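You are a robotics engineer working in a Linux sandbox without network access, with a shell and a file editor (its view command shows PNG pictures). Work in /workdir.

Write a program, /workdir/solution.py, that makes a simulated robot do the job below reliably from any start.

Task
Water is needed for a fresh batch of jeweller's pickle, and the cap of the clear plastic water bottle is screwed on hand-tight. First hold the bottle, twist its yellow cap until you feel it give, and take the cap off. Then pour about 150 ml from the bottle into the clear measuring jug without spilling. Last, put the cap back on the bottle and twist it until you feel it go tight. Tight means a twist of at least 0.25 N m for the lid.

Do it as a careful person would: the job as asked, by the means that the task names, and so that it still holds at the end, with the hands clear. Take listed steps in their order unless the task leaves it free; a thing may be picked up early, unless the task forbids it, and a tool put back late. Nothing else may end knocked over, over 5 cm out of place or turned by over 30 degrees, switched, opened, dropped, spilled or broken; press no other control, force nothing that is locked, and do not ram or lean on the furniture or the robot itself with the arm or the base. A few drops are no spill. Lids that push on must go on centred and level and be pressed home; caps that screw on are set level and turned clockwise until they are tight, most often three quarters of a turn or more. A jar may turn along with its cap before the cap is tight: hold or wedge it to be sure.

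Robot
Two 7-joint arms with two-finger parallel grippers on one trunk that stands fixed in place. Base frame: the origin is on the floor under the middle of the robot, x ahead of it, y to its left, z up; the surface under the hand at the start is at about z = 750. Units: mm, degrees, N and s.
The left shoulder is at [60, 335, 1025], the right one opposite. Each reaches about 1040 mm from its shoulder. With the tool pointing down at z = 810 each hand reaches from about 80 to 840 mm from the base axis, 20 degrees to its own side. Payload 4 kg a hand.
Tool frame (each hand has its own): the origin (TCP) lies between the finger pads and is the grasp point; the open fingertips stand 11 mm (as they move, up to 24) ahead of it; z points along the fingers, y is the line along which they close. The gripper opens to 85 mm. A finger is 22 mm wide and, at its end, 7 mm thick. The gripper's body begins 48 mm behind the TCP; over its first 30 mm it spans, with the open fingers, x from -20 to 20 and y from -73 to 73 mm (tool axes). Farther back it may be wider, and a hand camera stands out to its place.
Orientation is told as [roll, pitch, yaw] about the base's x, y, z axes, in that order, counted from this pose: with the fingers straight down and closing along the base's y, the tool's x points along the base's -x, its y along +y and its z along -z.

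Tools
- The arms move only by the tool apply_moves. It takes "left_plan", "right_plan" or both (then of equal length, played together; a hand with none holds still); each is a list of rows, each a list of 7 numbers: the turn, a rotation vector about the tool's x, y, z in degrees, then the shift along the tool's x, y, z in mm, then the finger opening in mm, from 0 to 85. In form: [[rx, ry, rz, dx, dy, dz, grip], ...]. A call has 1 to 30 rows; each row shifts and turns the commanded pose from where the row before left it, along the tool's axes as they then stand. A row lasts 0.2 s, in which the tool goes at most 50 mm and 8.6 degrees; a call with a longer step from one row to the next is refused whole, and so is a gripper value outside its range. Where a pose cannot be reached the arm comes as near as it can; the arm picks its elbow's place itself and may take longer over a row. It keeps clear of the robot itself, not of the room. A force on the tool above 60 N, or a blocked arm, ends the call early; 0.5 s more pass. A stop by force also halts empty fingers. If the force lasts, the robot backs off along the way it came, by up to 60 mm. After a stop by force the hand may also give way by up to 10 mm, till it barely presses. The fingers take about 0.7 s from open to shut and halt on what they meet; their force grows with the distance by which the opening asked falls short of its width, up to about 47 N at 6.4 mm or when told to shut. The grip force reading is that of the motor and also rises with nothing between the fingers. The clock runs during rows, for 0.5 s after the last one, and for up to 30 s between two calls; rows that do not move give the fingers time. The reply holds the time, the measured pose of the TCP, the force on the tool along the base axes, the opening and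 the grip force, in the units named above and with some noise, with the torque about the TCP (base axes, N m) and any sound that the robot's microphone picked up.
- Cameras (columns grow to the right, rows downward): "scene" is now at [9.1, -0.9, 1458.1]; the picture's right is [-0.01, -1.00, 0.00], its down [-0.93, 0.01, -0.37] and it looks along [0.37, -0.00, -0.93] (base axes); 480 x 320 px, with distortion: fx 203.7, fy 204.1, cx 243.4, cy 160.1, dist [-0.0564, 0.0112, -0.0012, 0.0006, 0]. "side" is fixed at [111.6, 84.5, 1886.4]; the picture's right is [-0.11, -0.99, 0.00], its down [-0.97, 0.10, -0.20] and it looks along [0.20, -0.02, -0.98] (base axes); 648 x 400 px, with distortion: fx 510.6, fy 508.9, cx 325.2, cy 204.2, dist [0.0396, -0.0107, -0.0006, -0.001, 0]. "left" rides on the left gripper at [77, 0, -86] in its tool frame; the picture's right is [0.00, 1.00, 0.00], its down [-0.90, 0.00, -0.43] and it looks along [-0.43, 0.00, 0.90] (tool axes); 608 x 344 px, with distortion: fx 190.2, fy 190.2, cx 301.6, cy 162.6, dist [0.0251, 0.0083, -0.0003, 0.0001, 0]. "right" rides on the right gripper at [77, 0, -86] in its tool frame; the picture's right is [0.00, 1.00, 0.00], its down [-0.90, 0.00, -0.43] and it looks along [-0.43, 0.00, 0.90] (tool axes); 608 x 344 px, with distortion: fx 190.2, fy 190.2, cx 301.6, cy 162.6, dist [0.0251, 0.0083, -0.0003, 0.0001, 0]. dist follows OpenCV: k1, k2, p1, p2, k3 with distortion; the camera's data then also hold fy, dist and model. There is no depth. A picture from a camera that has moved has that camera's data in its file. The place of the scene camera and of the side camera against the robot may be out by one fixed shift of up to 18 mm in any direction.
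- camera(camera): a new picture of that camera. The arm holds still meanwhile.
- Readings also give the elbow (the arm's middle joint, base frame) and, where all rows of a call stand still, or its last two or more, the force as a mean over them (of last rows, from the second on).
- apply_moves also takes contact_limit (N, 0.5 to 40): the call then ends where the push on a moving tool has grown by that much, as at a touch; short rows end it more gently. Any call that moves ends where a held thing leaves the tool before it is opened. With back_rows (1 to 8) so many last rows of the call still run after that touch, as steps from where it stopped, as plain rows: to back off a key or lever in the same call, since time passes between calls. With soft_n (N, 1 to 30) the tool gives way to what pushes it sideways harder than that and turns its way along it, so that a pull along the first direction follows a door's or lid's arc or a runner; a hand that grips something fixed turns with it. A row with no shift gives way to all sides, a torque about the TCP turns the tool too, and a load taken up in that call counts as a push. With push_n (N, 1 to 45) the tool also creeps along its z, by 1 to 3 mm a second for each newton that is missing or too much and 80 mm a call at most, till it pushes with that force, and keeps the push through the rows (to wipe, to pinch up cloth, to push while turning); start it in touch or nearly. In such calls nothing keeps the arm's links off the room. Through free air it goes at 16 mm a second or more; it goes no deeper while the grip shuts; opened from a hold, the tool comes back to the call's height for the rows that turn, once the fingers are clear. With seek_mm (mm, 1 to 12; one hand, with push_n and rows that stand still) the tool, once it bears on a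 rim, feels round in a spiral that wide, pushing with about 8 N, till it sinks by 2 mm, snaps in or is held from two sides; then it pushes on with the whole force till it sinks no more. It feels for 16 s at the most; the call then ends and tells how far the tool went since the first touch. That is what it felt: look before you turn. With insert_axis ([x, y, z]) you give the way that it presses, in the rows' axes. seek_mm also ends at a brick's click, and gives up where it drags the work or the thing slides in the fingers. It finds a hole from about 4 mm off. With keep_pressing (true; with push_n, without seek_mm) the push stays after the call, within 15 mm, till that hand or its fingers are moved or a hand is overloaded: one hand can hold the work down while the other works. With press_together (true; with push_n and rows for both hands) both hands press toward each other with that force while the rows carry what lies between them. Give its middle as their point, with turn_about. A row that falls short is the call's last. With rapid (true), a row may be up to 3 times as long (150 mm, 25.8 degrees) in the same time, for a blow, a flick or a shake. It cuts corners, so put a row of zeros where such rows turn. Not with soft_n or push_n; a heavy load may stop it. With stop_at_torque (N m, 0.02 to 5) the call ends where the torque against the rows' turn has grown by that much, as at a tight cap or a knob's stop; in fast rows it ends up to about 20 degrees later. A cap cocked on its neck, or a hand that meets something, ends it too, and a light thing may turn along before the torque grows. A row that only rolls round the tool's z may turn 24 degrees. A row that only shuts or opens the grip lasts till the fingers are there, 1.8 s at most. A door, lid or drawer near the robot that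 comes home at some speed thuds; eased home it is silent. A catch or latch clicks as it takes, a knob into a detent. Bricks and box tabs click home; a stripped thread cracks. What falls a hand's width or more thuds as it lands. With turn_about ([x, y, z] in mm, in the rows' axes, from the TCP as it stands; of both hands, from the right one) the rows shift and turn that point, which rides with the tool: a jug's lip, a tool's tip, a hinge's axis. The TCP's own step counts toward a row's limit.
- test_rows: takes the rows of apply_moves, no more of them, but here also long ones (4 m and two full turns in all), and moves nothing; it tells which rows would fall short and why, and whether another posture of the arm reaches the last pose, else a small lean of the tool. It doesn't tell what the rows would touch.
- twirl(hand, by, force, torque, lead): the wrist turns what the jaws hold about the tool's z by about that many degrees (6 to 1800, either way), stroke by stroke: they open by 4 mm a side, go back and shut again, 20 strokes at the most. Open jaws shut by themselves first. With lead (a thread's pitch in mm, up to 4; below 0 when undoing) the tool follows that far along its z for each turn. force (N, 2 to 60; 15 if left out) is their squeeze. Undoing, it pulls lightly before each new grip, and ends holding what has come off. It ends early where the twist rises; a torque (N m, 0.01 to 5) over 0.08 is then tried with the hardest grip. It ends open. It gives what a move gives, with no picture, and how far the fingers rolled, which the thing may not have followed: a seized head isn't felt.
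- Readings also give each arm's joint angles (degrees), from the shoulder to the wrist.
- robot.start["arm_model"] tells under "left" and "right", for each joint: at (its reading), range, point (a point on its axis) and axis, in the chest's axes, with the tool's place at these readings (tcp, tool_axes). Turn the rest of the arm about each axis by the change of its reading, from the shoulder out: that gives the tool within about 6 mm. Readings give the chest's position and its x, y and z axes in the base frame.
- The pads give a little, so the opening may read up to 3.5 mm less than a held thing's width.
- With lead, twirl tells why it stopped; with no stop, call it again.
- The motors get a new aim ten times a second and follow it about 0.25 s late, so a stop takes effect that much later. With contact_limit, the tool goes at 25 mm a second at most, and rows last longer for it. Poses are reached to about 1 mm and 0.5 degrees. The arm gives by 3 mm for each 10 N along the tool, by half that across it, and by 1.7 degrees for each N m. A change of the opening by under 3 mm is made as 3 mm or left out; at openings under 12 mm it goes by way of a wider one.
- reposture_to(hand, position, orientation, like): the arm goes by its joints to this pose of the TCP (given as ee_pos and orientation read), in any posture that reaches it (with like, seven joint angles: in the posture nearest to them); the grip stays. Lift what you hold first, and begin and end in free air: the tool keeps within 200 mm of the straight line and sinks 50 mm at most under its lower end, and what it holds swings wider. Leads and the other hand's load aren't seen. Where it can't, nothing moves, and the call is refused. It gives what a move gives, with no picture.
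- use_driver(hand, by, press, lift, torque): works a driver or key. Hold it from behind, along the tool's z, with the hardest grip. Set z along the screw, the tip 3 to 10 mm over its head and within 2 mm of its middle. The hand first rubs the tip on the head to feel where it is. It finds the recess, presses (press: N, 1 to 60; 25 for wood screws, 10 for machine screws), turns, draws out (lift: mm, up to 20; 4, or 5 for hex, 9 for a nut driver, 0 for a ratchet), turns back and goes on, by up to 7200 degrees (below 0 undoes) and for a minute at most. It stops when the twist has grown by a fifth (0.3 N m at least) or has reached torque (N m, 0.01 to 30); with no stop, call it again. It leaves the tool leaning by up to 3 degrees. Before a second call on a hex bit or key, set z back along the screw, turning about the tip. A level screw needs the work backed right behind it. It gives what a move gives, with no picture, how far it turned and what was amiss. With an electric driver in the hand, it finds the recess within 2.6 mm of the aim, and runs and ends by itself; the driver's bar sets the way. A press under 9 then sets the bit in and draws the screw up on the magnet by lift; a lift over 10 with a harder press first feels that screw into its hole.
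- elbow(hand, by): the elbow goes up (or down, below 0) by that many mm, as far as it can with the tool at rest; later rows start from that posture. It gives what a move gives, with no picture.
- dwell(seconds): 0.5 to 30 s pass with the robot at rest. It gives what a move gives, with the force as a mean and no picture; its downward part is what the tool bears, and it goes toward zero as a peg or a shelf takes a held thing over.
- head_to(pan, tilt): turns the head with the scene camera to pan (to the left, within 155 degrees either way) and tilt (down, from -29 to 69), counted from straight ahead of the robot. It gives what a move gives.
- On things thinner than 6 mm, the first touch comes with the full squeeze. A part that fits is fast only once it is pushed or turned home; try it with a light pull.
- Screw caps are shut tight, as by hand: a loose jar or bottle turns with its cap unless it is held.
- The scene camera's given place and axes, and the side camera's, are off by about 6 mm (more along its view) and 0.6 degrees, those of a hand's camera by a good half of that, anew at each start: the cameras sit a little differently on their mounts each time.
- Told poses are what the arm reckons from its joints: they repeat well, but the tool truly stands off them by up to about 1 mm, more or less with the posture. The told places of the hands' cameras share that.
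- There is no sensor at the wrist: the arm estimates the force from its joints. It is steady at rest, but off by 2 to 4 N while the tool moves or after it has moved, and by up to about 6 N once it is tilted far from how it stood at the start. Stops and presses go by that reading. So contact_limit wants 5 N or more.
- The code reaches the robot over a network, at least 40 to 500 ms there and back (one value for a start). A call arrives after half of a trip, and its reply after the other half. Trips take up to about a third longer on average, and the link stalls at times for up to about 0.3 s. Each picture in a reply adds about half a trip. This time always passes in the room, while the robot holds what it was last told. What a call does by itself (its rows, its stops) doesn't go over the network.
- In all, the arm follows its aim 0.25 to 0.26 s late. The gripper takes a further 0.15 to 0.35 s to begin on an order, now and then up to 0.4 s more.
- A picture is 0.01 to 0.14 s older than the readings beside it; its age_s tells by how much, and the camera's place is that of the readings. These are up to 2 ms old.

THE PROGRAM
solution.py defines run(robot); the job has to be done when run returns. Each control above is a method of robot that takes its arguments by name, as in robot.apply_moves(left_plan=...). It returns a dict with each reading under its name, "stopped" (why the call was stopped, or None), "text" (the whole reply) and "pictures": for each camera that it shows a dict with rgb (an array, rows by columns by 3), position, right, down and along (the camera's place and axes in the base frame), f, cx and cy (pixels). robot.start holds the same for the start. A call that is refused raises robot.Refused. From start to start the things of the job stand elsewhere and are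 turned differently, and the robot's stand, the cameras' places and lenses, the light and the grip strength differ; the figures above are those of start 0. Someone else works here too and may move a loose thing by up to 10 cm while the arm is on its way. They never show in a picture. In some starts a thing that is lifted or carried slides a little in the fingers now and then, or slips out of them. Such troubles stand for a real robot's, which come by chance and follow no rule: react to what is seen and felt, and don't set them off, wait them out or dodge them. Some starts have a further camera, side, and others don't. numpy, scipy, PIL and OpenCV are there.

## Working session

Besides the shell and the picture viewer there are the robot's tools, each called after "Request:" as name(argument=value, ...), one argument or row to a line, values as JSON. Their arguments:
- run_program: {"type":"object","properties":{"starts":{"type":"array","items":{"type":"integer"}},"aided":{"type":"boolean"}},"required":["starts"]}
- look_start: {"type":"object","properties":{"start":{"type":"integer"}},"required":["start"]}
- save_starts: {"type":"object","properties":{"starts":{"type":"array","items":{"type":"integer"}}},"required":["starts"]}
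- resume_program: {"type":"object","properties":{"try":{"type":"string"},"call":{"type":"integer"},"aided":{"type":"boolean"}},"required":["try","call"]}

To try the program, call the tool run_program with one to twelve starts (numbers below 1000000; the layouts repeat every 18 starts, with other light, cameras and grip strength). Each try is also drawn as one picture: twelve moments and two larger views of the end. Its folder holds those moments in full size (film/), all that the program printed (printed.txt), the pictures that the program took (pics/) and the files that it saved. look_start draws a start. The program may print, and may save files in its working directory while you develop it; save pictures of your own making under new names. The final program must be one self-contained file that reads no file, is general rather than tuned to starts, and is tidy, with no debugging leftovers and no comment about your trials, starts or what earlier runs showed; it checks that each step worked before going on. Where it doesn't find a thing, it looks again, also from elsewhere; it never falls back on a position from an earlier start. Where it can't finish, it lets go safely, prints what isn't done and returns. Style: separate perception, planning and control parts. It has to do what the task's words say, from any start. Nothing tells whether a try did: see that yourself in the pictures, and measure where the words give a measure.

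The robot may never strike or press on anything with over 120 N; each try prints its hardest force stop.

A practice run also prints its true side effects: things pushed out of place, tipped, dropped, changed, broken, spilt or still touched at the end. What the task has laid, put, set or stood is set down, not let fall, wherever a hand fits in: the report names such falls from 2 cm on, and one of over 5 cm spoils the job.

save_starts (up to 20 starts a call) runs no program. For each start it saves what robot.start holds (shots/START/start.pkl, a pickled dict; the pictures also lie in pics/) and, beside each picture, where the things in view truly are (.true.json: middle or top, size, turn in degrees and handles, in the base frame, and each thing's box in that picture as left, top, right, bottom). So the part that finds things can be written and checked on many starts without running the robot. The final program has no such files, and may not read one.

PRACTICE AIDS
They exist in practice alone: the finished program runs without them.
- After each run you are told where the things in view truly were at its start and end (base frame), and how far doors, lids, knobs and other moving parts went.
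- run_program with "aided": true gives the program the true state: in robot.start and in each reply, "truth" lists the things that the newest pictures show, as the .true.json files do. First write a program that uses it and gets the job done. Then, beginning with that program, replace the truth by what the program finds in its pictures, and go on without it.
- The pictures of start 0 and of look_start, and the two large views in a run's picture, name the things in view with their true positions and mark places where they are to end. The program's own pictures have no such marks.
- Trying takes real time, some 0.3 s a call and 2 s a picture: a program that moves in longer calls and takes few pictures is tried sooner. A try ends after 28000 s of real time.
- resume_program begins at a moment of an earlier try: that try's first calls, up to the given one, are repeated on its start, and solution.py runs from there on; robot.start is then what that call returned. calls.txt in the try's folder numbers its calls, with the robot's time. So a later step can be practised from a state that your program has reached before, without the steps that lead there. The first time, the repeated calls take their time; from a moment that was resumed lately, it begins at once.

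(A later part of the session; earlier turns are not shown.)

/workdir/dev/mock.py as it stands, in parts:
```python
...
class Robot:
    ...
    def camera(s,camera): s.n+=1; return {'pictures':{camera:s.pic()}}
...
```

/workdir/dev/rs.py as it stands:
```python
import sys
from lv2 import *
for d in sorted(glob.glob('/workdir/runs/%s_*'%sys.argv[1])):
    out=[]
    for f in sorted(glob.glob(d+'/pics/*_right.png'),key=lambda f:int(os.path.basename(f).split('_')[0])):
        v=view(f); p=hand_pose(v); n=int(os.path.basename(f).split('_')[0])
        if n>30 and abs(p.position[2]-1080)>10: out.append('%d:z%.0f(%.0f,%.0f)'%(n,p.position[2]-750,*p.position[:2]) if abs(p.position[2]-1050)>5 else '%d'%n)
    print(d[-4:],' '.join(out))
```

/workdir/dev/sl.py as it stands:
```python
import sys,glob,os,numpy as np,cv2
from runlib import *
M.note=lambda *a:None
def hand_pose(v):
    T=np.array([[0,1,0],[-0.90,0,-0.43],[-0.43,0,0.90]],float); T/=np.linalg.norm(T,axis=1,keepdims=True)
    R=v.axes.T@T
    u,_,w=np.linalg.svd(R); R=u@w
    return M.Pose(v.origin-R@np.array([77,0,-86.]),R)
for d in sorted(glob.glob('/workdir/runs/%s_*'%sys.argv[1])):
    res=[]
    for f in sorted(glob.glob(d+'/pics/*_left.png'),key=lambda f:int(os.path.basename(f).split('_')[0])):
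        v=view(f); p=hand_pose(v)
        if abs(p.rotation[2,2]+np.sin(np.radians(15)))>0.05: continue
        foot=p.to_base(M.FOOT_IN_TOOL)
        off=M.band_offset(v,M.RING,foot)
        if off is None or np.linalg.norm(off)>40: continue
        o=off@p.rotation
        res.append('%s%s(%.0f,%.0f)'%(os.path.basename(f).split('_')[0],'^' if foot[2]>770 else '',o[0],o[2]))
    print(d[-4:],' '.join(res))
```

Request:
run_program(
  starts=[1044,1045,1049,1050,1051,1052,1053,1054,1055,1056,1057,1060],
)

```text
start 1044: the program ran to its end; ended at 414 s after 174 calls; force stops 0; side effects: none; picture: runs/021_start1044/film.png
truly, at the start (base frame, mm): water bottle middle [392.0, 246.0, 856.0], turned 14.0 degrees; measuring jug middle [388.0, -236.0, 822.0], turned -81.0 degrees; lid middle [392.0, 246.0, 960.0], turned 14.0 degrees
truly, at the end (base frame, mm): water bottle middle [393.0, 245.0, 856.0], turned 13.0 degrees; measuring jug middle [388.0, -236.0, 822.0], turned -81.0 degrees; lid middle [393.0, 245.0, 960.0], turned 130.0 degrees; butane can middle [677.0, 350.0, 833.0], turned 90.0 degrees; brush pot middle [660.0, -480.0, 792.0], turned 90.0 degrees; lilac case lid middle [672.0, 54.0, 822.0], turned to -0.0 degrees (shut 0.0, open 105.0); flux brush middle [635.0, -339.0, 753.0], turned 94.0 degrees; lilac case middle [671.0, 54.0, 784.0], turned 90.0 degrees
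truly, parts that move: lilac case lid turns from 0 (shut) to 105 (open) degrees: -0 at the start, -0 to -0 on the way, -0 at the end; torch igniter button slides from 0 (shut) to 5 (open) mm: -0 at the start, -0 to -0 on the way, -0 at the end; torch gas knob turns from 0 (shut) to 120 (open) degrees: 0 at the start, 0 to 0 on the way, 0 at the end; third hand swivel turns from -80 (shut) to 80 (open) degrees: 0 at the start, 0 to 0 on the way, 0 at the end; third hand arm turns from -25 (shut) to 50 (open) degrees: 0 at the start, 0 to 0 on the way, 0 at the end; third hand jaw turns from 0 (shut) to 10 (open) degrees: -0 at the start, -0 to -0 on the way, -0 at the end
Poured about 146 ml.
The cap went tight after 277 degrees.

start 1045: the program ran to its end; ended at 383 s after 158 calls; force stops 0; side effects: none; picture: runs/021_start1045/film.png
truly, at the start (base frame, mm): water bottle middle [216.0, 108.0, 856.0], turned 80.0 degrees; measuring jug middle [335.0, -232.0, 822.0], turned -130.0 degrees; lid middle [216.0, 108.0, 960.0], turned 80.0 degrees; steel heat shield middle [539.0, -95.0, 785.0], turned 90.0 degrees; third hand swivel middle [640.0, -121.0, 818.0], turned to 0.0 degrees (shut -80.0, open 80.0); quench bowl middle [555.0, -225.0, 773.0], turned 90.0 degrees; third hand arm middle [660.0, -151.0, 818.0], turned to 0.0 degrees (shut -25.0, open 50.0); third hand jaw middle [670.0, -189.0, 826.0], turned to -0.0 degrees (shut 0.0, open 10.0); lilac case lid middle [522.0, 54.0, 822.0], turned to -0.0 degrees (shut 0.0, open 105.0); flux brush middle [485.0, -339.0, 753.0], turned 94.0 degrees; third hand stand middle [640.0, -121.0, 781.0], turned 90.0 degrees; flux dish middle [570.0, -350.0, 760.0], turned 90.0 degrees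; lilac case middle [521.0, 54.0, 784.0], turned 90.0 degrees; brush pot middle [510.0, -480.0, 792.0], turned 90.0 degrees; butane can middle [422.0, 350.0, 833.0], turned 90.0 degrees
truly, at the end (base frame, mm): water bottle middle [216.0, 107.0, 856.0], turned 77.0 degrees; measuring jug middle [335.0, -232.0, 822.0], turned -130.0 degrees; lid middle [216.0, 107.0, 960.0], turned -163.0 degrees; brush pot middle [510.0, -480.0, 792.0], turned 90.0 degrees; flux brush middle [485.0, -339.0, 753.0], turned 94.0 degrees; lilac case lid middle [522.0, 54.0, 822.0], turned to -0.0 degrees (shut 0.0, open 105.0); bench lamp middle [610.0, -576.0, 985.0], turned 90.0 degrees; butane can middle [422.0, 350.0, 833.0], turned 90.0 degrees; flux dish middle [570.0, -350.0, 760.0], turned 90.0 degrees; lilac case middle [521.0, 54.0, 784.0], turned 90.0 degrees; quench bowl middle [555.0, -225.0, 773.0], turned 90.0 degrees; lamp button middle [564.0, -616.0, 776.0], slid to -0.0 (shut 0.0, open 3.0); steel heat shield middle [539.0, -95.0, 785.0], turned 90.0 degrees
truly, parts that move: third hand swivel turns from -80 (shut) to 80 (open) degrees: 0 at the start, 0 to 0 on the way, 0 at the end; third hand arm turns from -25 (shut) to 50 (open) degrees: 0 at the start, 0 to 0 on the way, 0 at the end; third hand jaw turns from 0 (shut) to 10 (open) degrees: -0 at the start, -0 to -0 on the way, -0 at the end; lilac case lid turns from 0 (shut) to 105 (open) degrees: -0 at the start, -0 to -0 on the way, -0 at the end; lamp button slides from 0 (shut) to 3 (open) mm: -0 at the start, -0 to -0 on the way, -0 at the end; torch gas knob turns from 0 (shut) to 120 (open) degrees: 0 at the start, 0 to 0 on the way, 0 at the end; torch igniter button slides from 0 (shut) to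 5 (open) mm: -0 at the start, -0 to -0 on the way, -0 at the end
Poured about 154 ml.
The cap went tight after 274 degrees.

start 1049: the program ran to its end; ended at 325 s after 134 calls; force stops 0; side effects: none; picture: runs/021_start1049/film.png
truly, at the start (base frame, mm): water bottle middle [294.0, 76.0, 856.0], turned -20.0 degrees; measuring jug middle [247.0, -288.0, 822.0], turned 177.0 degrees; lid middle [294.0, 76.0, 960.0], turned -20.0 degrees; steel heat shield middle [539.0, -95.0, 785.0], turned 90.0 degrees; third hand swivel middle [640.0, -121.0, 818.0], turned to 0.0 degrees (shut -80.0, open 80.0); third hand arm middle [660.0, -151.0, 818.0], turned to 0.0 degrees (shut -25.0, open 50.0); third hand jaw middle [670.0, -189.0, 826.0], turned to -0.0 degrees (shut 0.0, open 10.0); lilac case lid middle [522.0, 54.0, 822.0], turned to -0.0 degrees (shut 0.0, open 105.0); quench bowl middle [555.0, -225.0, 773.0], turned 90.0 degrees; butane can middle [480.0, 220.0, 833.0], turned 90.0 degrees; flux brush middle [485.0, -339.0, 753.0], turned 94.0 degrees; third hand stand middle [640.0, -121.0, 781.0], turned 90.0 degrees; lilac case middle [521.0, 54.0, 784.0], turned 90.0 degrees; torch igniter button middle [665.0, 225.0, 897.0], slid to -0.0 (shut 0.0, open 5.0)
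truly, at the end (base frame, mm): water bottle middle [292.0, 76.0, 856.0], turned -26.0 degrees; measuring jug middle [247.0, -288.0, 822.0], turned 177.0 degrees; lid middle [292.0, 76.0, 960.0], turned 97.0 degrees; butane can middle [480.0, 220.0, 833.0], turned 90.0 degrees; brush pot middle [510.0, -480.0, 792.0], turned 90.0 degrees; lilac case lid middle [522.0, 54.0, 822.0], turned to -0.0 degrees (shut 0.0, open 105.0); bench lamp middle [610.0, -576.0, 985.0], turned 90.0 degrees; flux brush middle [485.0, -339.0, 753.0], turned 94.0 degrees; ring cone middle [500.0, 320.0, 789.0], turned 90.0 degrees; lilac case middle [521.0, 54.0, 784.0], turned 90.0 degrees; lamp button middle [564.0, -616.0, 776.0], slid to -0.0 (shut 0.0, open 3.0)
truly, parts that move: third hand swivel turns from -80 (shut) to 80 (open) degrees: 0 at the start, 0 to 0 on the way, 0 at the end; third hand arm turns from -25 (shut) to 50 (open) degrees: 0 at the start, 0 to 0 on the way, 0 at the end; third hand jaw turns from 0 (shut) to 10 (open) degrees: -0 at the start, -0 to -0 on the way, -0 at the end; lilac case lid turns from 0 (shut) to 105 (open) degrees: -0 at the start, -0 to -0 on the way, -0 at the end; torch igniter button slides from 0 (shut) to 5 (open) mm: -0 at the start, -0 to -0 on the way, -0 at the end; lamp button slides from 0 (shut) to 3 (open) mm: -0 at the start, -0 to -0 on the way, -0 at the end; torch gas knob turns from 0 (shut) to 120 (open) degrees: 0 at the start, 0 to 0 on the way, 0 at the end
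Poured about 148 ml.
The cap went tight after 277 degrees.

start 1050: the program ran to its end; ended at 410 s after 186 calls; force stops 0; side effects: none; picture: runs/021_start1050/film.png
truly, at the start (base frame, mm): water bottle middle [263.0, 261.0, 856.0], turned -102.0 degrees; measuring jug middle [342.0, -135.0, 822.0], turned 71.0 degrees; lid middle [263.0, 261.0, 960.0], turned -102.0 degrees; lilac case lid middle [522.0, 104.0, 822.0], turned to -0.0 degrees (shut 0.0, open 105.0); butane can middle [405.0, 400.0, 833.0], turned 90.0 degrees; steel heat shield middle [539.0, -45.0, 785.0], turned 90.0 degrees; lilac case middle [521.0, 104.0, 784.0], turned 90.0 degrees; ring cone middle [425.0, 500.0, 789.0], turned 90.0 degrees; torch igniter button middle [665.0, 275.0, 897.0], slid to -0.0 (shut 0.0, open 5.0); third hand swivel middle [640.0, -71.0, 818.0], turned to 0.0 degrees (shut -80.0, open 80.0)
truly, at the end (base frame, mm): water bottle middle [267.0, 241.0, 856.0], turned -108.0 degrees; measuring jug middle [342.0, -135.0, 822.0], turned 71.0 degrees; lid middle [267.0, 241.0, 960.0], turned -76.0 degrees; butane can middle [405.0, 400.0, 833.0], turned 90.0 degrees; brush pot middle [510.0, -430.0, 792.0], turned 90.0 degrees; flux brush middle [484.0, -289.0, 753.0], turned 94.0 degrees; flux dish middle [570.0, -300.0, 760.0], turned 90.0 degrees; bench lamp middle [610.0, -526.0, 985.0], turned 90.0 degrees; quench bowl middle [555.0, -175.0, 773.0], turned 90.0 degrees; ring cone middle [425.0, 500.0, 789.0], turned 90.0 degrees
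truly, parts that move: lilac case lid turns from 0 (shut) to 105 (open) degrees: -0 at the start, -0 to -0 on the way, -0 at the end; torch igniter button slides from 0 (shut) to 5 (open) mm: -0 at the start, -0 to -0 on the way, -0 at the end; third hand swivel turns from -80 (shut) to 80 (open) degrees: 0 at the start, 0 to 0 on the way, 0 at the end; third hand arm turns from -25 (shut) to 50 (open) degrees: 0 at the start, 0 to 0 on the way, 0 at the end; third hand jaw turns from 0 (shut) to 10 (open) degrees: -0 at the start, -0 to -0 on the way, -0 at the end; lamp button slides from 0 (shut) to 3 (open) mm: -0 at the start, -0 to -0 on the way, -0 at the end; torch gas knob turns from 0 (shut) to 120 (open) degrees: 0 at the start, 0 to 0 on the way, 0 at the end
Poured about 153 ml.
The cap went tight after 277 degrees.

start 1051: the program ran to its end; ended at 372 s after 172 calls; force stops 0; side effects: none; picture: runs/021_start1051/film.png
truly, at the start (base frame, mm): water bottle middle [292.0, 209.0, 856.0], turned -15.0 degrees; measuring jug middle [263.0, -270.0, 822.0], turned -116.0 degrees; lid middle [292.0, 209.0, 960.0], turned -15.0 degrees; butane can middle [480.0, 354.0, 833.0], turned 90.0 degrees; steel heat shield middle [539.0, 5.0, 785.0], turned 90.0 degrees; torch igniter button middle [665.0, 325.0, 897.0], slid to -0.0 (shut 0.0, open 5.0); lilac case lid middle [522.0, 153.0, 822.0], turned to -0.0 degrees (shut 0.0, open 105.0); third hand swivel middle [640.0, -21.0, 818.0], turned to 0.0 degrees (shut -80.0, open 80.0); quench bowl middle [555.0, -125.0, 773.0], turned 90.0 degrees
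truly, at the end (base frame, mm): water bottle middle [293.0, 198.0, 856.0], turned -17.0 degrees; measuring jug middle [263.0, -270.0, 822.0], turned -116.0 degrees; lid middle [293.0, 198.0, 960.0], turned -144.0 degrees; butane can middle [480.0, 354.0, 833.0], turned 90.0 degrees; bench lamp middle [610.0, -476.0, 985.0], turned 90.0 degrees; brush pot middle [510.0, -380.0, 792.0], turned 90.0 degrees; lilac case lid middle [522.0, 153.0, 822.0], turned to -0.0 degrees (shut 0.0, open 105.0); lamp button middle [564.0, -516.0, 776.0], slid to -0.0 (shut 0.0, open 3.0); flux brush middle [484.0, -239.0, 753.0], turned 94.0 degrees; torch igniter button middle [665.0, 325.0, 897.0], slid to -0.0 (shut 0.0, open 5.0); ring cone middle [500.0, 454.0, 789.0], turned 90.0 degrees
truly, parts that move: torch igniter button slides from 0 (shut) to 5 (open) mm: -0 at the start, -0 to -0 on the way, -0 at the end; lilac case lid turns from 0 (shut) to 105 (open) degrees: -0 at the start, -0 to -0 on the way, -0 at the end; third hand swivel turns from -80 (shut) to 80 (open) degrees: 0 at the start, 0 to 0 on the way, 0 at the end; lamp button slides from 0 (shut) to 3 (open) mm: -0 at the start, -0 to -0 on the way, -0 at the end; torch gas knob turns from 0 (shut) to 120 (open) degrees: 0 at the start, 0 to 0 on the way, 0 at the end; third hand arm turns from -25 (shut) to 50 (open) degrees: 0 at the start, 0 to 0 on the way, 0 at the end; third hand jaw turns from 0 (shut) to 10 (open) degrees: -0 at the start, -0 to -0 on the way, -0 at the end
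Poured about 157 ml.
The cap went tight after 277 degrees.

start 1052: the program ran to its end; ended at 369 s after 153 calls; force stops 0; side effects: none; picture: runs/021_start1052/film.png
truly, at the start (base frame, mm): water bottle middle [265.0, 263.0, 856.0], turned 60.0 degrees; measuring jug middle [366.0, -328.0, 822.0], turned -94.0 degrees; lid middle [265.0, 263.0, 960.0], turned 60.0 degrees; lilac case lid middle [522.0, 53.0, 822.0], turned to -0.0 degrees (shut 0.0, open 105.0); steel heat shield middle [539.0, -95.0, 785.0], turned 90.0 degrees; lilac case middle [522.0, 53.0, 784.0], turned 90.0 degrees; butane can middle [480.0, 407.0, 833.0], turned 90.0 degrees; third hand swivel middle [640.0, -121.0, 818.0], turned to 0.0 degrees (shut -80.0, open 80.0); torch igniter button middle [665.0, 225.0, 897.0], slid to -0.0 (shut 0.0, open 5.0); third hand arm middle [660.0, -151.0, 818.0], turned to 0.0 degrees (shut -25.0, open 50.0); torch gas knob middle [665.0, 250.0, 875.0], turned to 0.0 degrees (shut 0.0, open 120.0); quench bowl middle [555.0, -225.0, 773.0], turned 90.0 degrees
truly, at the end (base frame, mm): water bottle middle [256.0, 250.0, 856.0], turned 57.0 degrees; measuring jug middle [366.0, -328.0, 822.0], turned -93.0 degrees; lid middle [256.0, 250.0, 960.0], turned 174.0 degrees; brush pot middle [510.0, -480.0, 792.0], turned 90.0 degrees; bench lamp middle [610.0, -576.0, 985.0], turned 90.0 degrees; flux brush middle [484.0, -339.0, 753.0], turned 94.0 degrees; lamp button middle [564.0, -616.0, 776.0], slid to -0.0 (shut 0.0, open 3.0); butane can middle [480.0, 407.0, 833.0], turned 90.0 degrees; flux dish middle [570.0, -350.0, 760.0], turned 90.0 degrees
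truly, parts that move: lilac case lid turns from 0 (shut) to 105 (open) degrees: -0 at the start, -0 to -0 on the way, -0 at the end; third hand swivel turns from -80 (shut) to 80 (open) degrees: 0 at the start, 0 to 0 on the way, 0 at the end; torch igniter button slides from 0 (shut) to 5 (open) mm: -0 at the start, -0 to -0 on the way, -0 at the end; third hand arm turns from -25 (shut) to 50 (open) degrees: 0 at the start, 0 to 0 on the way, 0 at the end; torch gas knob turns from 0 (shut) to 120 (open) degrees: 0 at the start, 0 to 0 on the way, 0 at the end; third hand jaw turns from 0 (shut) to 10 (open) degrees: -0 at the start, -0 to -0 on the way, -0 at the end; lamp button slides from 0 (shut) to 3 (open) mm: -0 at the start, -0 to -0 on the way, -0 at the end; vice jaw slides from 0 (shut) to 38 (open) mm: 0 at the start, 0 to 0 on the way, 0 at the end
Poured about 153 ml.
The cap went tight after 277 degrees.

start 1053: the program ran to its end; ended at 455 s after 202 calls; force stops 0; side effects: none; picture: runs/021_start1053/film.png
truly, at the start (base frame, mm): water bottle middle [384.0, 240.0, 856.0], turned 34.0 degrees; measuring jug middle [263.0, -344.0, 822.0], turned 20.0 degrees; lid middle [384.0, 240.0, 960.0], turned 34.0 degrees; butane can middle [405.0, 400.0, 833.0], turned 90.0 degrees; torch igniter button middle [665.0, 275.0, 897.0], slid to -0.0 (shut 0.0, open 5.0); lilac case lid middle [522.0, 103.0, 822.0], turned to -0.0 degrees (shut 0.0, open 105.0); steel heat shield middle [539.0, -45.0, 785.0], turned 90.0 degrees; torch gas knob middle [665.0, 300.0, 875.0], turned to 0.0 degrees (shut 0.0, open 120.0); lilac case middle [522.0, 103.0, 784.0], turned 90.0 degrees; third hand swivel middle [640.0,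 -71.0, 818.0], turned to 0.0 degrees (shut -80.0, open 80.0); ring cone middle [425.0, 500.0, 789.0], turned 90.0 degrees; quench bowl middle [555.0, -175.0, 773.0], turned 90.0 degrees; butane blowtorch middle [665.0, 259.0, 821.0], turned 90.0 degrees; third hand arm middle [660.0, -101.0, 818.0], turned to 0.0 degrees (shut -25.0, open 50.0); third hand jaw middle [670.0, -139.0, 826.0], turned to -0.0 degrees (shut 0.0, open 10.0); third hand stand middle [640.0, -72.0, 781.0], turned 90.0 degrees
truly, at the end (base frame, mm): water bottle middle [384.0, 240.0, 856.0], turned 28.0 degrees; measuring jug middle [263.0, -344.0, 822.0], turned 20.0 degrees; lid middle [384.0, 240.0, 960.0], turned 129.0 degrees; butane can middle [405.0, 400.0, 833.0], turned 90.0 degrees; lilac case lid middle [522.0, 103.0, 822.0], turned to -0.0 degrees (shut 0.0, open 105.0); torch igniter button middle [665.0, 275.0, 897.0], slid to -0.0 (shut 0.0, open 5.0); torch gas knob middle [665.0, 300.0, 875.0], turned to 0.0 degrees (shut 0.0, open 120.0); lilac case middle [522.0, 103.0, 784.0], turned 90.0 degrees; butane blowtorch middle [665.0, 259.0, 821.0], turned 90.0 degrees; bench lamp middle [610.0, -526.0, 985.0], turned 90.0 degrees; brush pot middle [510.0, -430.0, 792.0], turned 90.0 degrees; ring cone middle [425.0, 500.0, 789.0], turned 90.0 degrees; steel heat shield middle [539.0, -45.0, 785.0], turned 90.0 degrees; lamp button middle [564.0, -566.0, 776.0], slid to -0.0 (shut 0.0, open 3.0); wide silver ring middle [690.0, 380.0, 760.0], turned 90.0 degrees
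truly, parts that move: torch igniter button slides from 0 (shut) to 5 (open) mm: -0 at the start, -0 to -0 on the way, -0 at the end; lilac case lid turns from 0 (shut) to 105 (open) degrees: -0 at the start, -0 to -0 on the way, -0 at the end; torch gas knob turns from 0 (shut) to 120 (open) degrees: 0 at the start, 0 to 0 on the way, 0 at the end; third hand swivel turns from -80 (shut) to 80 (open) degrees: 0 at the start, 0 to 0 on the way, 0 at the end; third hand arm turns from -25 (shut) to 50 (open) degrees: 0 at the start, 0 to 0 on the way, 0 at the end; third hand jaw turns from 0 (shut) to 10 (open) degrees: -0 at the start, -0 to -0 on the way, -0 at the end; lamp button slides from 0 (shut) to 3 (open) mm: -0 at the start, -0 to -0 on the way, -0 at the end
Poured about 150 ml.
The cap went tight after 275 degrees.

start 1054: the program ran to its end; ended at 414 s after 173 calls; force stops 0; side effects: none; picture: runs/021_start1054/film.png
truly, at the start (base frame, mm): water bottle middle [281.0, 185.0, 856.0], turned -121.0 degrees; measuring jug middle [288.0, -413.0, 822.0], turned -18.0 degrees; lid middle [281.0, 185.0, 960.0], turned -121.0 degrees; steel heat shield middle [539.0, -95.0, 785.0], turned 90.0 degrees; torch igniter button middle [665.0, 225.0, 897.0], slid to -0.0 (shut 0.0, open 5.0); lilac case lid middle [522.0, 54.0, 822.0], turned to -0.0 degrees (shut 0.0, open 105.0); third hand swivel middle [640.0, -121.0, 818.0], turned to 0.0 degrees (shut -80.0, open 80.0); third hand arm middle [660.0, -151.0, 818.0], turned to 0.0 degrees (shut -25.0, open 50.0); torch gas knob middle [665.0, 250.0, 875.0], turned to 0.0 degrees (shut 0.0, open 120.0); third hand jaw middle [670.0, -189.0, 826.0], turned to -0.0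 degrees (shut 0.0, open 10.0); butane can middle [545.0, 350.0, 833.0], turned 90.0 degrees; quench bowl middle [555.0, -225.0, 773.0], turned 90.0 degrees; lilac case middle [521.0, 54.0, 784.0], turned 90.0 degrees; third hand stand middle [640.0, -121.0, 781.0], turned 90.0 degrees; butane blowtorch middle [665.0, 210.0, 821.0], turned 90.0 degrees; flux brush middle [485.0, -339.0, 753.0], turned 94.0 degrees
truly, at the end (base frame, mm): water bottle middle [279.0, 180.0, 856.0], turned -113.0 degrees; measuring jug middle [288.0, -413.0, 822.0], turned -18.0 degrees; lid middle [279.0, 180.0, 960.0], turned -6.0 degrees; bench lamp middle [610.0, -576.0, 985.0], turned 90.0 degrees; brush pot middle [510.0, -480.0, 792.0], turned 90.0 degrees; butane can middle [545.0, 350.0, 833.0], turned 90.0 degrees; torch igniter button middle [665.0, 225.0, 897.0], slid to -0.0 (shut 0.0, open 5.0); bench lamp plug middle [550.0, -918.0, 900.0], turned -180.0 degrees
truly, parts that move: torch igniter button slides from 0 (shut) to 5 (open) mm: -0 at the start, -0 to -0 on the way, -0 at the end; lilac case lid turns from 0 (shut) to 105 (open) degrees: -0 at the start, -0 to -0 on the way, -0 at the end; third hand swivel turns from -80 (shut) to 80 (open) degrees: 0 at the start, 0 to 0 on the way, 0 at the end; third hand arm turns from -25 (shut) to 50 (open) degrees: 0 at the start, 0 to 0 on the way, 0 at the end; torch gas knob turns from 0 (shut) to 120 (open) degrees: 0 at the start, 0 to 0 on the way, 0 at the end; third hand jaw turns from 0 (shut) to 10 (open) degrees: -0 at the start, -0 to -0 on the way, -0 at the end; lamp button slides from 0 (shut) to 3 (open) mm: -0 at the start, -0 to -0 on the way, -0 at the end
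Poured about 152 ml.
The cap went tight after 276 degrees.

start 1055: the program ran to its end; ended at 349 s after 137 calls; force stops 1, the hardest at 69 N; side effects: none; picture: runs/021_start1055/film.png
truly, at the start (base frame, mm): water bottle middle [433.0, 112.0, 856.0], turned 22.0 degrees; measuring jug middle [353.0, -286.0, 822.0], turned 151.0 degrees; lid middle [433.0, 112.0, 960.0], turned 22.0 degrees; lilac case lid middle [572.0, 103.0, 822.0], turned to -0.0 degrees (shut 0.0, open 105.0); butane can middle [456.0, 400.0, 833.0], turned 90.0 degrees; torch igniter button middle [715.0, 275.0, 897.0], slid to -0.0 (shut 0.0, open 5.0); lilac case middle [572.0, 103.0, 784.0], turned 90.0 degrees; torch gas knob middle [715.0, 300.0, 875.0], turned to 0.0 degrees (shut 0.0, open 120.0); steel heat shield middle [589.0, -45.0, 785.0], turned 90.0 degrees; butane blowtorch middle [715.0, 259.0, 821.0], turned 90.0 degrees
truly, at the end (base frame, mm): water bottle middle [432.0, 112.0, 856.0], turned 22.0 degrees; measuring jug middle [353.0, -286.0, 822.0], turned 151.0 degrees; lid middle [432.0, 112.0, 960.0], turned 125.0 degrees; bench lamp middle [660.0, -526.0, 985.0], turned 90.0 degrees; brush pot middle [560.0, -430.0, 792.0], turned 90.0 degrees; butane can middle [456.0, 400.0, 833.0], turned 90.0 degrees; lilac case lid middle [572.0, 104.0, 822.0], turned to -0.0 degrees (shut 0.0, open 105.0); torch igniter button middle [715.0, 275.0, 897.0], slid to -0.0 (shut 0.0, open 5.0); lilac case middle [572.0, 104.0, 784.0], turned 90.0 degrees; torch gas knob middle [715.0, 300.0, 875.0], turned to 0.0 degrees (shut 0.0, open 120.0); flux brush middle [534.0, -289.0, 753.0], turned 94.0 degrees; butane blowtorch middle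 [715.0, 259.0, 821.0], turned 90.0 degrees; flux dish middle [620.0, -300.0, 760.0], turned 90.0 degrees
truly, parts that move: lilac case lid turns from 0 (shut) to 105 (open) degrees: -0 at the start, -0 to -0 on the way, -0 at the end; torch igniter button slides from 0 (shut) to 5 (open) mm: -0 at the start, -0 to -0 on the way, -0 at the end; torch gas knob turns from 0 (shut) to 120 (open) degrees: 0 at the start, 0 to 0 on the way, 0 at the end; lamp button slides from 0 (shut) to 3 (open) mm: -0 at the start, -0 to -0 on the way, -0 at the end; third hand swivel turns from -80 (shut) to 80 (open) degrees: 0 at the start, 0 to 0 on the way, 0 at the end; third hand arm turns from -25 (shut) to 50 (open) degrees: 0 at the start, 0 to 0 on the way, 0 at the end; third hand jaw turns from 0 (shut) to 10 (open) degrees: -0 at the start, -0 to -0 on the way, -0 at the end
Poured about 161 ml.
The cap went tight after 290 degrees.

start 1056: the program ran to its end; ended at 340 s after 134 calls; force stops 0; side effects: none; picture: runs/021_start1056/film.png
truly, at the start (base frame, mm): water bottle middle [266.0, 90.0, 856.0], turned -2.0 degrees; measuring jug middle [345.0, -266.0, 822.0], turned 79.0 degrees; lid middle [266.0, 90.0, 960.0], turned -2.0 degrees; lilac case lid middle [522.0, 104.0, 822.0], turned to -0.0 degrees (shut 0.0, open 105.0); torch igniter button middle [665.0, 275.0, 897.0], slid to -0.0 (shut 0.0, open 5.0); lilac case middle [521.0, 104.0, 784.0], turned 90.0 degrees; torch gas knob middle [665.0, 300.0, 875.0], turned to 0.0 degrees (shut 0.0, open 120.0); butane can middle [563.0, 400.0, 833.0], turned 90.0 degrees; butane blowtorch middle [665.0, 260.0, 821.0], turned 90.0 degrees; steel heat shield middle [539.0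, -45.0, 785.0], turned 90.0 degrees; quench bowl middle [555.0, -175.0, 773.0], turned 90.0 degrees; flux brush middle [484.0, -289.0, 753.0], turned 94.0 degrees; third hand jaw middle [670.0, -139.0, 826.0], turned to -0.0 degrees (shut 0.0, open 10.0); third hand swivel middle [640.0, -71.0, 818.0], turned to 0.0 degrees (shut -80.0, open 80.0); third hand arm middle [660.0, -101.0, 818.0], turned to 0.0 degrees (shut -25.0, open 50.0); flux dish middle [570.0, -300.0, 760.0], turned 90.0 degrees
truly, at the end (base frame, mm): water bottle middle [266.0, 89.0, 856.0], turned -3.0 degrees; measuring jug middle [345.0, -266.0, 822.0], turned 79.0 degrees; lid middle [266.0, 89.0, 960.0], turned -31.0 degrees; brush pot middle [510.0, -430.0, 792.0], turned 90.0 degrees; bench lamp middle [610.0, -526.0, 985.0], turned 90.0 degrees; lamp button middle [564.0, -566.0, 776.0], slid to -0.0 (shut 0.0, open 3.0); lilac case lid middle [522.0, 104.0, 822.0], turned to -0.0 degrees (shut 0.0, open 105.0); flux brush middle [484.0, -289.0, 753.0], turned 94.0 degrees; flux dish middle [570.0, -300.0, 760.0], turned 90.0 degrees; lilac case middle [521.0, 104.0, 784.0], turned 90.0 degrees; torch igniter button middle [665.0, 275.0, 897.0], slid to -0.0 (shut 0.0, open 5.0)
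truly, parts that move: lilac case lid turns from 0 (shut) to 105 (open) degrees: -0 at the start, -0 to -0 on the way, -0 at the end; torch igniter button slides from 0 (shut) to 5 (open) mm: -0 at the start, -0 to -0 on the way, -0 at the end; torch gas knob turns from 0 (shut) to 120 (open) degrees: 0 at the start, 0 to 0 on the way, 0 at the end; third hand jaw turns from 0 (shut) to 10 (open) degrees: -0 at the start, -0 to -0 on the way, -0 at the end; third hand swivel turns from -80 (shut) to 80 (open) degrees: 0 at the start, 0 to 0 on the way, 0 at the end; third hand arm turns from -25 (shut) to 50 (open) degrees: 0 at the start, 0 to 0 on the way, 0 at the end; lamp button slides from 0 (shut) to 3 (open) mm: -0 at the start, -0 to -0 on the way, -0 at the end
Poured about 150 ml.
The cap went tight after 277 degrees.

start 1057: the program ran to its end; ended at 338 s after 140 calls; force stops 0; side effects: none; picture: runs/021_start1057/film.png
truly, at the start (base frame, mm): water bottle middle [398.0, 84.0, 856.0], turned -70.0 degrees; measuring jug middle [385.0, -107.0, 822.0], turned -52.0 degrees; lid middle [398.0, 84.0, 960.0], turned -70.0 degrees; torch igniter button middle [715.0, 225.0, 897.0], slid to -0.0 (shut 0.0, open 5.0); lilac case lid middle [572.0, 53.0, 822.0], turned to -0.0 degrees (shut 0.0, open 105.0); butane can middle [620.0, 350.0, 833.0], turned 90.0 degrees; torch gas knob middle [715.0, 250.0, 875.0], turned to 0.0 degrees (shut 0.0, open 120.0); steel heat shield middle [589.0, -95.0, 785.0], turned 90.0 degrees
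truly, at the end (base frame, mm): water bottle middle [399.0, 84.0, 856.0], turned -76.0 degrees; measuring jug middle [385.0, -107.0, 822.0], turned -52.0 degrees; lid middle [399.0, 84.0, 960.0], turned 52.0 degrees; flux brush middle [534.0, -339.0, 753.0], turned 94.0 degrees; lilac case lid middle [572.0, 53.0, 822.0], turned to -0.0 degrees (shut 0.0, open 105.0); quench bowl middle [605.0, -225.0, 773.0], turned 90.0 degrees; torch igniter button middle [715.0, 225.0, 897.0], slid to -0.0 (shut 0.0, open 5.0); brush pot middle [560.0, -480.0, 792.0], turned 90.0 degrees; butane can middle [620.0, 350.0, 833.0], turned 90.0 degrees; flux dish middle [620.0, -350.0, 760.0], turned 90.0 degrees; torch gas knob middle [715.0, 250.0, 875.0], turned to 0.0 degrees (shut 0.0, open 120.0); steel heat shield middle [589.0, -95.0, 785.0], turned 90.0 degrees; lilac case middle [572.0, 53.0, 784.0], turned 90.0 degrees; third hand jaw middle [720.0, -189.0, 826.0], turned to -0.0 degrees (shut 0.0, open 10.0); third hand swivel middle [690.0, -121.0, 818.0], turned to 0.0 degrees (shut -80.0, open 80.0); third hand arm middle [710.0, -151.0, 818.0], turned to 0.0 degrees (shut -25.0, open 50.0)
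truly, parts that move: torch igniter button slides from 0 (shut) to 5 (open) mm: -0 at the start, -0 to -0 on the way, -0 at the end; lilac case lid turns from 0 (shut) to 105 (open) degrees: -0 at the start, -0 to -0 on the way, -0 at the end; torch gas knob turns from 0 (shut) to 120 (open) degrees: 0 at the start, 0 to 0 on the way, 0 at the end; third hand swivel turns from -80 (shut) to 80 (open) degrees: 0 at the start, 0 to 0 on the way, 0 at the end; third hand arm turns from -25 (shut) to 50 (open) degrees: 0 at the start, 0 to 0 on the way, 0 at the end; third hand jaw turns from 0 (shut) to 10 (open) degrees: -0 at the start, -0 to -0 on the way, -0 at the end
Poured about 154 ml.
The cap went tight after 279 degrees.

start 1060: the program ran to its end; ended at 389 s after 164 calls; force stops 0; side effects: none; picture: runs/021_start1060/film.png
truly, at the start (base frame, mm): water bottle middle [396.0, 290.0, 856.0], turned -86.0 degrees; measuring jug middle [505.0, -262.0, 822.0], turned -178.0 degrees; lid middle [396.0, 290.0, 960.0], turned -86.0 degrees; butane can middle [583.0, 350.0, 833.0], turned 90.0 degrees; lilac case lid middle [672.0, 54.0, 822.0], turned to -0.0 degrees (shut 0.0, open 105.0); steel heat shield middle [689.0, -95.0, 785.0], turned 90.0 degrees; lilac case middle [671.0, 54.0, 784.0], turned 90.0 degrees
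truly, at the end (base frame, mm): water bottle middle [395.0, 290.0, 856.0], turned -87.0 degrees; measuring jug middle [505.0, -262.0, 822.0], turned -178.0 degrees; lid middle [395.0, 290.0, 960.0], turned 32.0 degrees; butane can middle [583.0, 350.0, 833.0], turned 90.0 degrees; ring cone middle [603.0, 450.0, 789.0], turned 90.0 degrees; brush pot middle [660.0, -480.0, 792.0], turned 90.0 degrees; flux brush middle [635.0, -339.0, 753.0], turned 94.0 degrees; bench lamp middle [760.0, -576.0, 985.0], turned 90.0 degrees; lilac case lid middle [672.0, 54.0, 822.0], turned to -0.0 degrees (shut 0.0, open 105.0)
truly, parts that move: lilac case lid turns from 0 (shut) to 105 (open) degrees: -0 at the start, -0 to -0 on the way, -0 at the end; third hand jaw turns from 0 (shut) to 10 (open) degrees: -0 at the start, -0 to -0 on the way, -0 at the end; third hand swivel turns from -80 (shut) to 80 (open) degrees: 0 at the start, 0 to 0 on the way, 0 at the end; third hand arm turns from -25 (shut) to 50 (open) degrees: 0 at the start, 0 to 0 on the way, 0 at the end; torch igniter button slides from 0 (shut) to 5 (open) mm: -0 at the start, -0 to -0 on the way, -0 at the end; torch gas knob turns from 0 (shut) to 120 (open) degrees: 0 at the start, 0 to 0 on the way, 0 at the end
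Poured about 146 ml.
The cap went tight after 276 degrees.
```

```bash
cd /workdir/runs/021_start1055; awk '{printf "%s:%s:%s ", $1,$2,substr($4,1,3)}' calls.txt; echo; grep -v -E "s (apply_moves|camera|reposture_to|dwell|head_to)$" calls.txt; cat printed.txt; cd ../../dev; python3 rs.py 021; python3 sl.py 021 | grep 1055; python3 lev.py 021 | grep 1055
```

```text
1:1.4:hea 2:1.7:cam 3:14.5:rep 4:15.0:cam 5:18.2:rep 6:18.6:cam 7:19.1:cam 8:25.1:rep 9:25.4:cam 10:33.2:rep 11:33.6:cam 12:36.5:app 13:46.8:rep 14:48.9:app 15:49.2:cam 16:51.5:app 17:51.9:cam 18:53.9:app 19:54.2:cam 20:57.2:app 21:59.4:app 22:60.5:app 23:64.8:rep 24:65.3:cam 25:73.0:rep 26:73.4:cam 27:74.7:rep 28:76.5:app 29:78.7:app 30:80.7:app 31:82.1:app 32:85.6:app 33:89.4:app 34:90.9:app 35:93.7:app 36:95.2:app 37:96.4:app 38:100.9:app 39:102.4:app 40:105.2:app 41:106.7:app 42:108.1:app 43:112.4:app 44:112.8:cam 45:115.5:app 46:123.3:app 47:127.5:app 48:128.6:app 49:133.2:rep 50:135.2:app 51:135.6:cam 52:136.2:cam 53:137.8:app 54:140.5:app 55:142.3:app 56:142.7:cam 57:148.8:app 58:150.7:app 59:151.0:cam 60:151.5:cam 61:155.9:app 62:156.3:cam 63:158.9:app 64:164.2:app 65:165.4:app 66:170.2:dwe 67:172.3:app 68:176.9:app 69:178.8:app 70:179.1:cam 71:185.1:app 72:187.5:app 73:191.6:app 74:193.5:app 75:193.9:cam 76:195.9:app 77:196.3:cam 78:196.8:cam 79:198.6:app 80:201.2:app 81:203.1:app 82:203.4:cam 83:209.3:app 84:211.2:app 85:211.6:cam 86:216.5:app 87:216.9:cam 88:219.5:app 89:223.0:app 90:224.3:app 91:229.2:dwe 92:231.3:app 93:236.2:app 94:238.1:app 95:238.4:cam 96:244.3:app 97:246.7:app 98:250.8:app 99:252.7:app 100:253.1:cam 101:255.2:app 102:255.7:cam 103:260.3:rep 104:260.7:cam 105:268.7:rep 106:269.1:cam 107:274.7:app 108:275.1:cam 109:276.7:app 110:279.9:app 111:281.5:app 112:288.4:app 113:289.8:app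 114:291.9:app 115:293.8:app 116:295.2:app 117:302.1:app 118:303.6:app 119:306.1:app 120:308.2:app 121:309.4:app 122:316.4:app 123:317.9:app 124:320.2:app 125:321.9:app 126:323.3:app 127:326.9:app 128:328.8:app 129:330.0:app 130:331.7:app 131:333.6:app 132:335.0:app 133:336.5:app 134:338.2:app 135:342.3:rep 136:344.0:app 137:348.4:app 
Poured about 161 ml.
The cap went tight after 290 degrees.
1044 50 53 76:z230(393,187) 142 145 147 150 157:z23(503,78) 160:z245(392,181)
1045 49 52 74:z231(295,109) 129 132 134 137 144:z23(364,-20) 147:z246(295,107)
1049 33 56:z231(294,78) 111 113 116 118 125:z23(365,-55) 129:z246(293,78)
1050 53 56 78:z231(263,250) 171 173 176 178 185:z23(365,132) 188:z245(268,241)
1051 33 56:z231(290,208) 151 153 156 158 165:z24(354,60) 168:z246(292,199)
1052 54 57 79:z230(256,250) 136 138 141 143 150:z23(368,152) 154:z245(257,248)
1053 50 53 76:z231(345,219) 173 176 178 180 187:z23(346,59) 190:z245(347,211)
1054 31 34 57:z231(283,186) 157 159 162 165 172:z23(375,66) 175:z245(280,181)
1055 31 34 58:z230(433,110) 131 134 136:z246(435,110)
1056 31 34 58:z231(268,89) 113 116 118 121 128:z23(368,-21) 131:z246(268,87)
1057 31 34 58:z230(399,84) 116 118 121 123 130:z23(270,34) 134:z245(400,83)
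1060 49 52 74:z230(386,190) 130 133 135 138 145:z23(506,92) 148:z246(385,190)
1055 024(8,31) 068(6,-2) 074^(6,-1) 078^(7,1) 091^(8,2) 097(7,-1) 100(7,-1) 105^(7,-0) 109^(7,1) 121^(7,1) 127(7,-0) 129(7,-0)
1055 68:305(0.05) 74:^305(0.06) 78:^303(0.04) 91:^188(0.04) 97:194(0.06) 100:194(0.06) 105:^192(0.06) 109:^188(0.06) 121:^141(0.04) 127:144(0.05) 129:144(0.05)
```

View /workdir/runs/021_start1055/film.png

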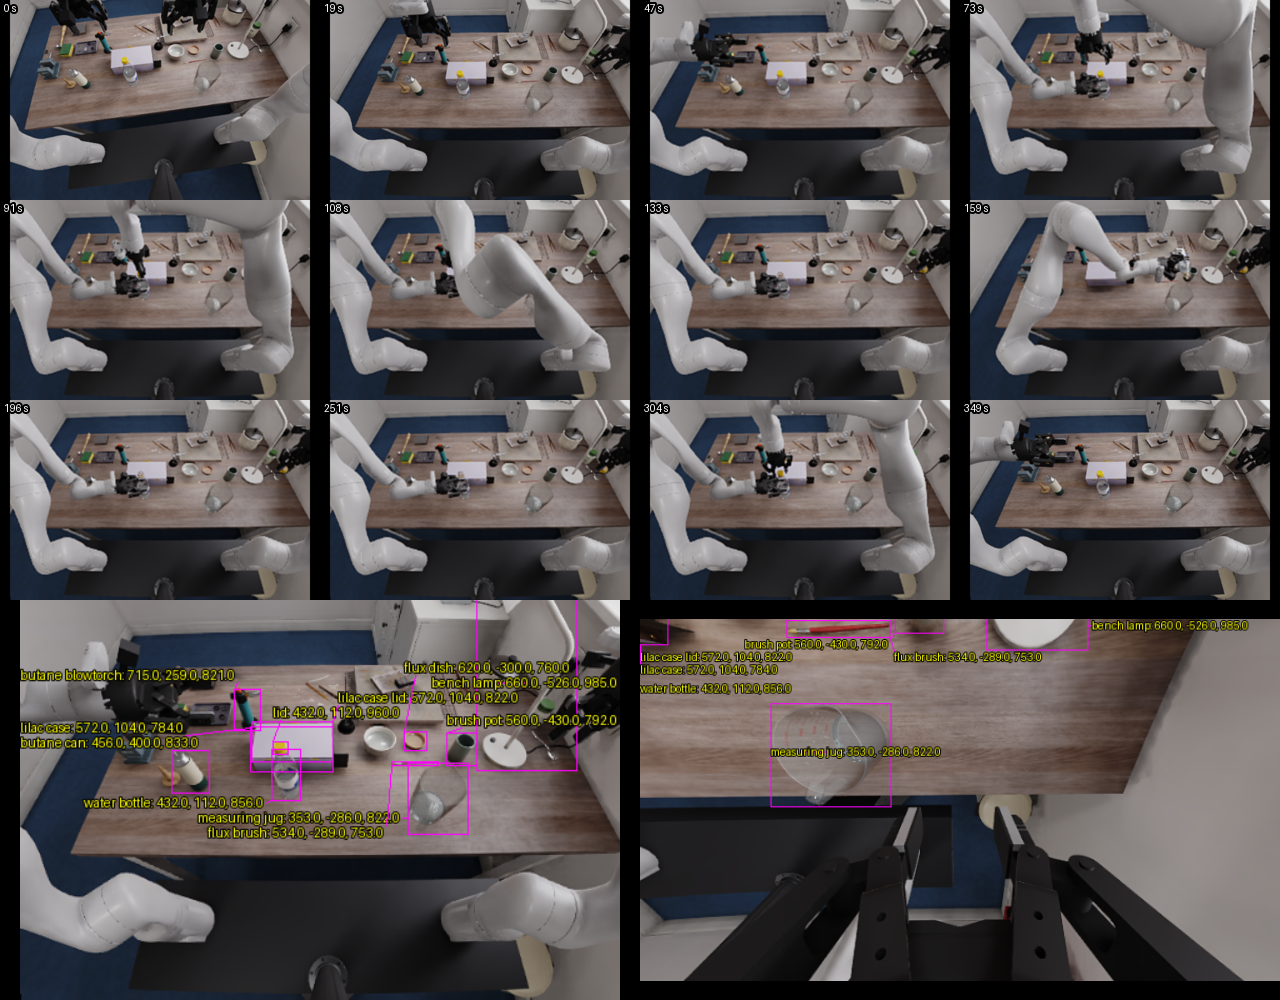

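```bash
cd /workdir; cat > solution.py <<'EOF'
def run(robot):
    s = robot.start
    print(s["text"][:900])
    for c in ("scene", "right", "left"):
        robot.camera(camera=c)
EOF
```

```text
(no output)
```

Request:
resume_program(
  try="021_start1055",
  call=46,
)

```text
start 1055: the program ran to its end; ended at 125 s after 3 calls; force stops 1, the hardest at 69 N; side effects: stone case lid is still touched; water is still touched; water/cap is still touched; picture: runs/022_start1055/film.png
truly, at the start (base frame, mm): water bottle middle [433.0, 112.0, 856.0], turned 22.0 degrees; measuring jug middle [353.0, -286.0, 822.0], turned 151.0 degrees; lid middle [433.0, 112.0, 960.0], turned 22.0 degrees; lilac case lid middle [572.0, 103.0, 822.0], turned to -0.0 degrees (shut 0.0, open 105.0); butane can middle [456.0, 400.0, 833.0], turned 90.0 degrees; torch igniter button middle [715.0, 275.0, 897.0], slid to -0.0 (shut 0.0, open 5.0); lilac case middle [572.0, 103.0, 784.0], turned 90.0 degrees; torch gas knob middle [715.0, 300.0, 875.0], turned to 0.0 degrees (shut 0.0, open 120.0); steel heat shield middle [589.0, -45.0, 785.0], turned 90.0 degrees; butane blowtorch middle [715.0, 259.0, 821.0], turned 90.0 degrees
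truly, at the end (base frame, mm): water bottle middle [432.0, 111.0, 857.0], turned 22.0 degrees; measuring jug middle [353.0, -286.0, 822.0], turned 151.0 degrees; lid middle [562.0, 22.0, 834.0], turned 51.0 degrees; steel heat shield middle [589.0, -45.0, 785.0], turned 90.0 degrees; lilac case lid middle [572.0, 104.0, 822.0], turned to -0.0 degrees (shut 0.0, open 105.0); lilac case middle [572.0, 104.0, 784.0], turned 90.0 degrees; third hand swivel middle [690.0, -71.0, 818.0], turned to 0.0 degrees (shut -80.0, open 80.0); third hand stand middle [690.0, -72.0, 781.0], turned 90.0 degrees; third hand arm middle [710.0, -101.0, 818.0], turned to 0.0 degrees (shut -25.0, open 50.0); quench bowl middle [605.0, -175.0, 773.0], turned 90.0 degrees; third hand jaw middle [720.0, -139.0, 826.0], turned to -0.0 degrees (shut 0.0, open 10.0); silver star plate middle [814.0, 24.0, 750.0], turned 90.0 degrees; silver star plate middle [830.0, 85.0, 750.0], turned 90.0 degrees; silver star plate middle [836.0, 56.0, 750.0], turned 90.0 degrees; butane can middle [456.0, 400.0, 833.0], turned 90.0 degrees; butane blowtorch middle [715.0, 259.0, 821.0], turned 90.0 degrees
truly, parts that move: lilac case lid turns from 0 (shut) to 105 (open) degrees: -0 at the start, -0 to -0 on the way, -0 at the end; torch igniter button slides from 0 (shut) to 5 (open) mm: -0 at the start, -0 to -0 on the way, -0 at the end; torch gas knob turns from 0 (shut) to 120 (open) degrees: 0 at the start, 0 to 0 on the way, 0 at the end; lamp button slides from 0 (shut) to 3 (open) mm: -0 at the start, -0 to -0 on the way, -0 at the end; third hand swivel turns from -80 (shut) to 80 (open) degrees: 0 at the start, 0 to 0 on the way, 0 at the end; third hand arm turns from -25 (shut) to 50 (open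) degrees: 0 at the start, 0 to 0 on the way, 0 at the end; third hand jaw turns from 0 (shut) to 10 (open) degrees: -0 at the start, -0 to -0 on the way, -0 at the end; brass tweezers arm turns from 0 (shut) to 4 (open) degrees: -0 at the start, -0 to -0 on the way, -0 at the end
clock: 123.3
left_ee_pos: [431.4, 111.6, 863.7]
left_orientation: [0.3, 75.3, 105.4]
left_contact_force: [-1.0, 0.3, 4.0]
left_moment: [-0.01, 0.05, 0.05]
left_width: 59.7
left_grip_force: 40.8
left_joint angles: [-19.7, 57.8, -7.7, 131.9, 86.9, -69.0, 10.0]
left_elbow: [393.0, 455.2, 1248.9]
right_ee_pos: [562.3, 21.5, 850.0]
right_orientation: [0.1, 0.1, -65.2]
right_contact_force: [-1.1, -2.4, 2.9]
right_moment: [-0.03, 0.3, 0.01]
right_width: 31.6
right_grip_force: 43.2
right_joint angles: [49.6, 53.4, 32.9, 64.6, -27.9, 69.2, 96.8]
right_elbow: [285.0, -76.1, 1273.0]
right joints allow a turn about the tool's z of: [290.0, -120.0]
chest position: [-0.0, 0.0, 1024.9]
chest axes: [[1.0, 0.0, 0.0002], [0.0, 1.0, 0.0001], [-0.0002, -0.0001, 1.0]]
head pan, tilt: [0.0, 62.0]
stops so far: 1, the hardest at 69 N
stopped in row 30 (right hand): the force on the tool passed its limit at 69
```

```bash
cd /workdir; cp dev/final_021.py solution.py; ls runs | tail -2; ls runs/022*/pics | tail -8 | tr '\n' ' '
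```

```text
021_start1060
022_start1055
064_scene.json 064_scene.png 065_right.json 065_right.png 066_left.json 066_left.png 
```

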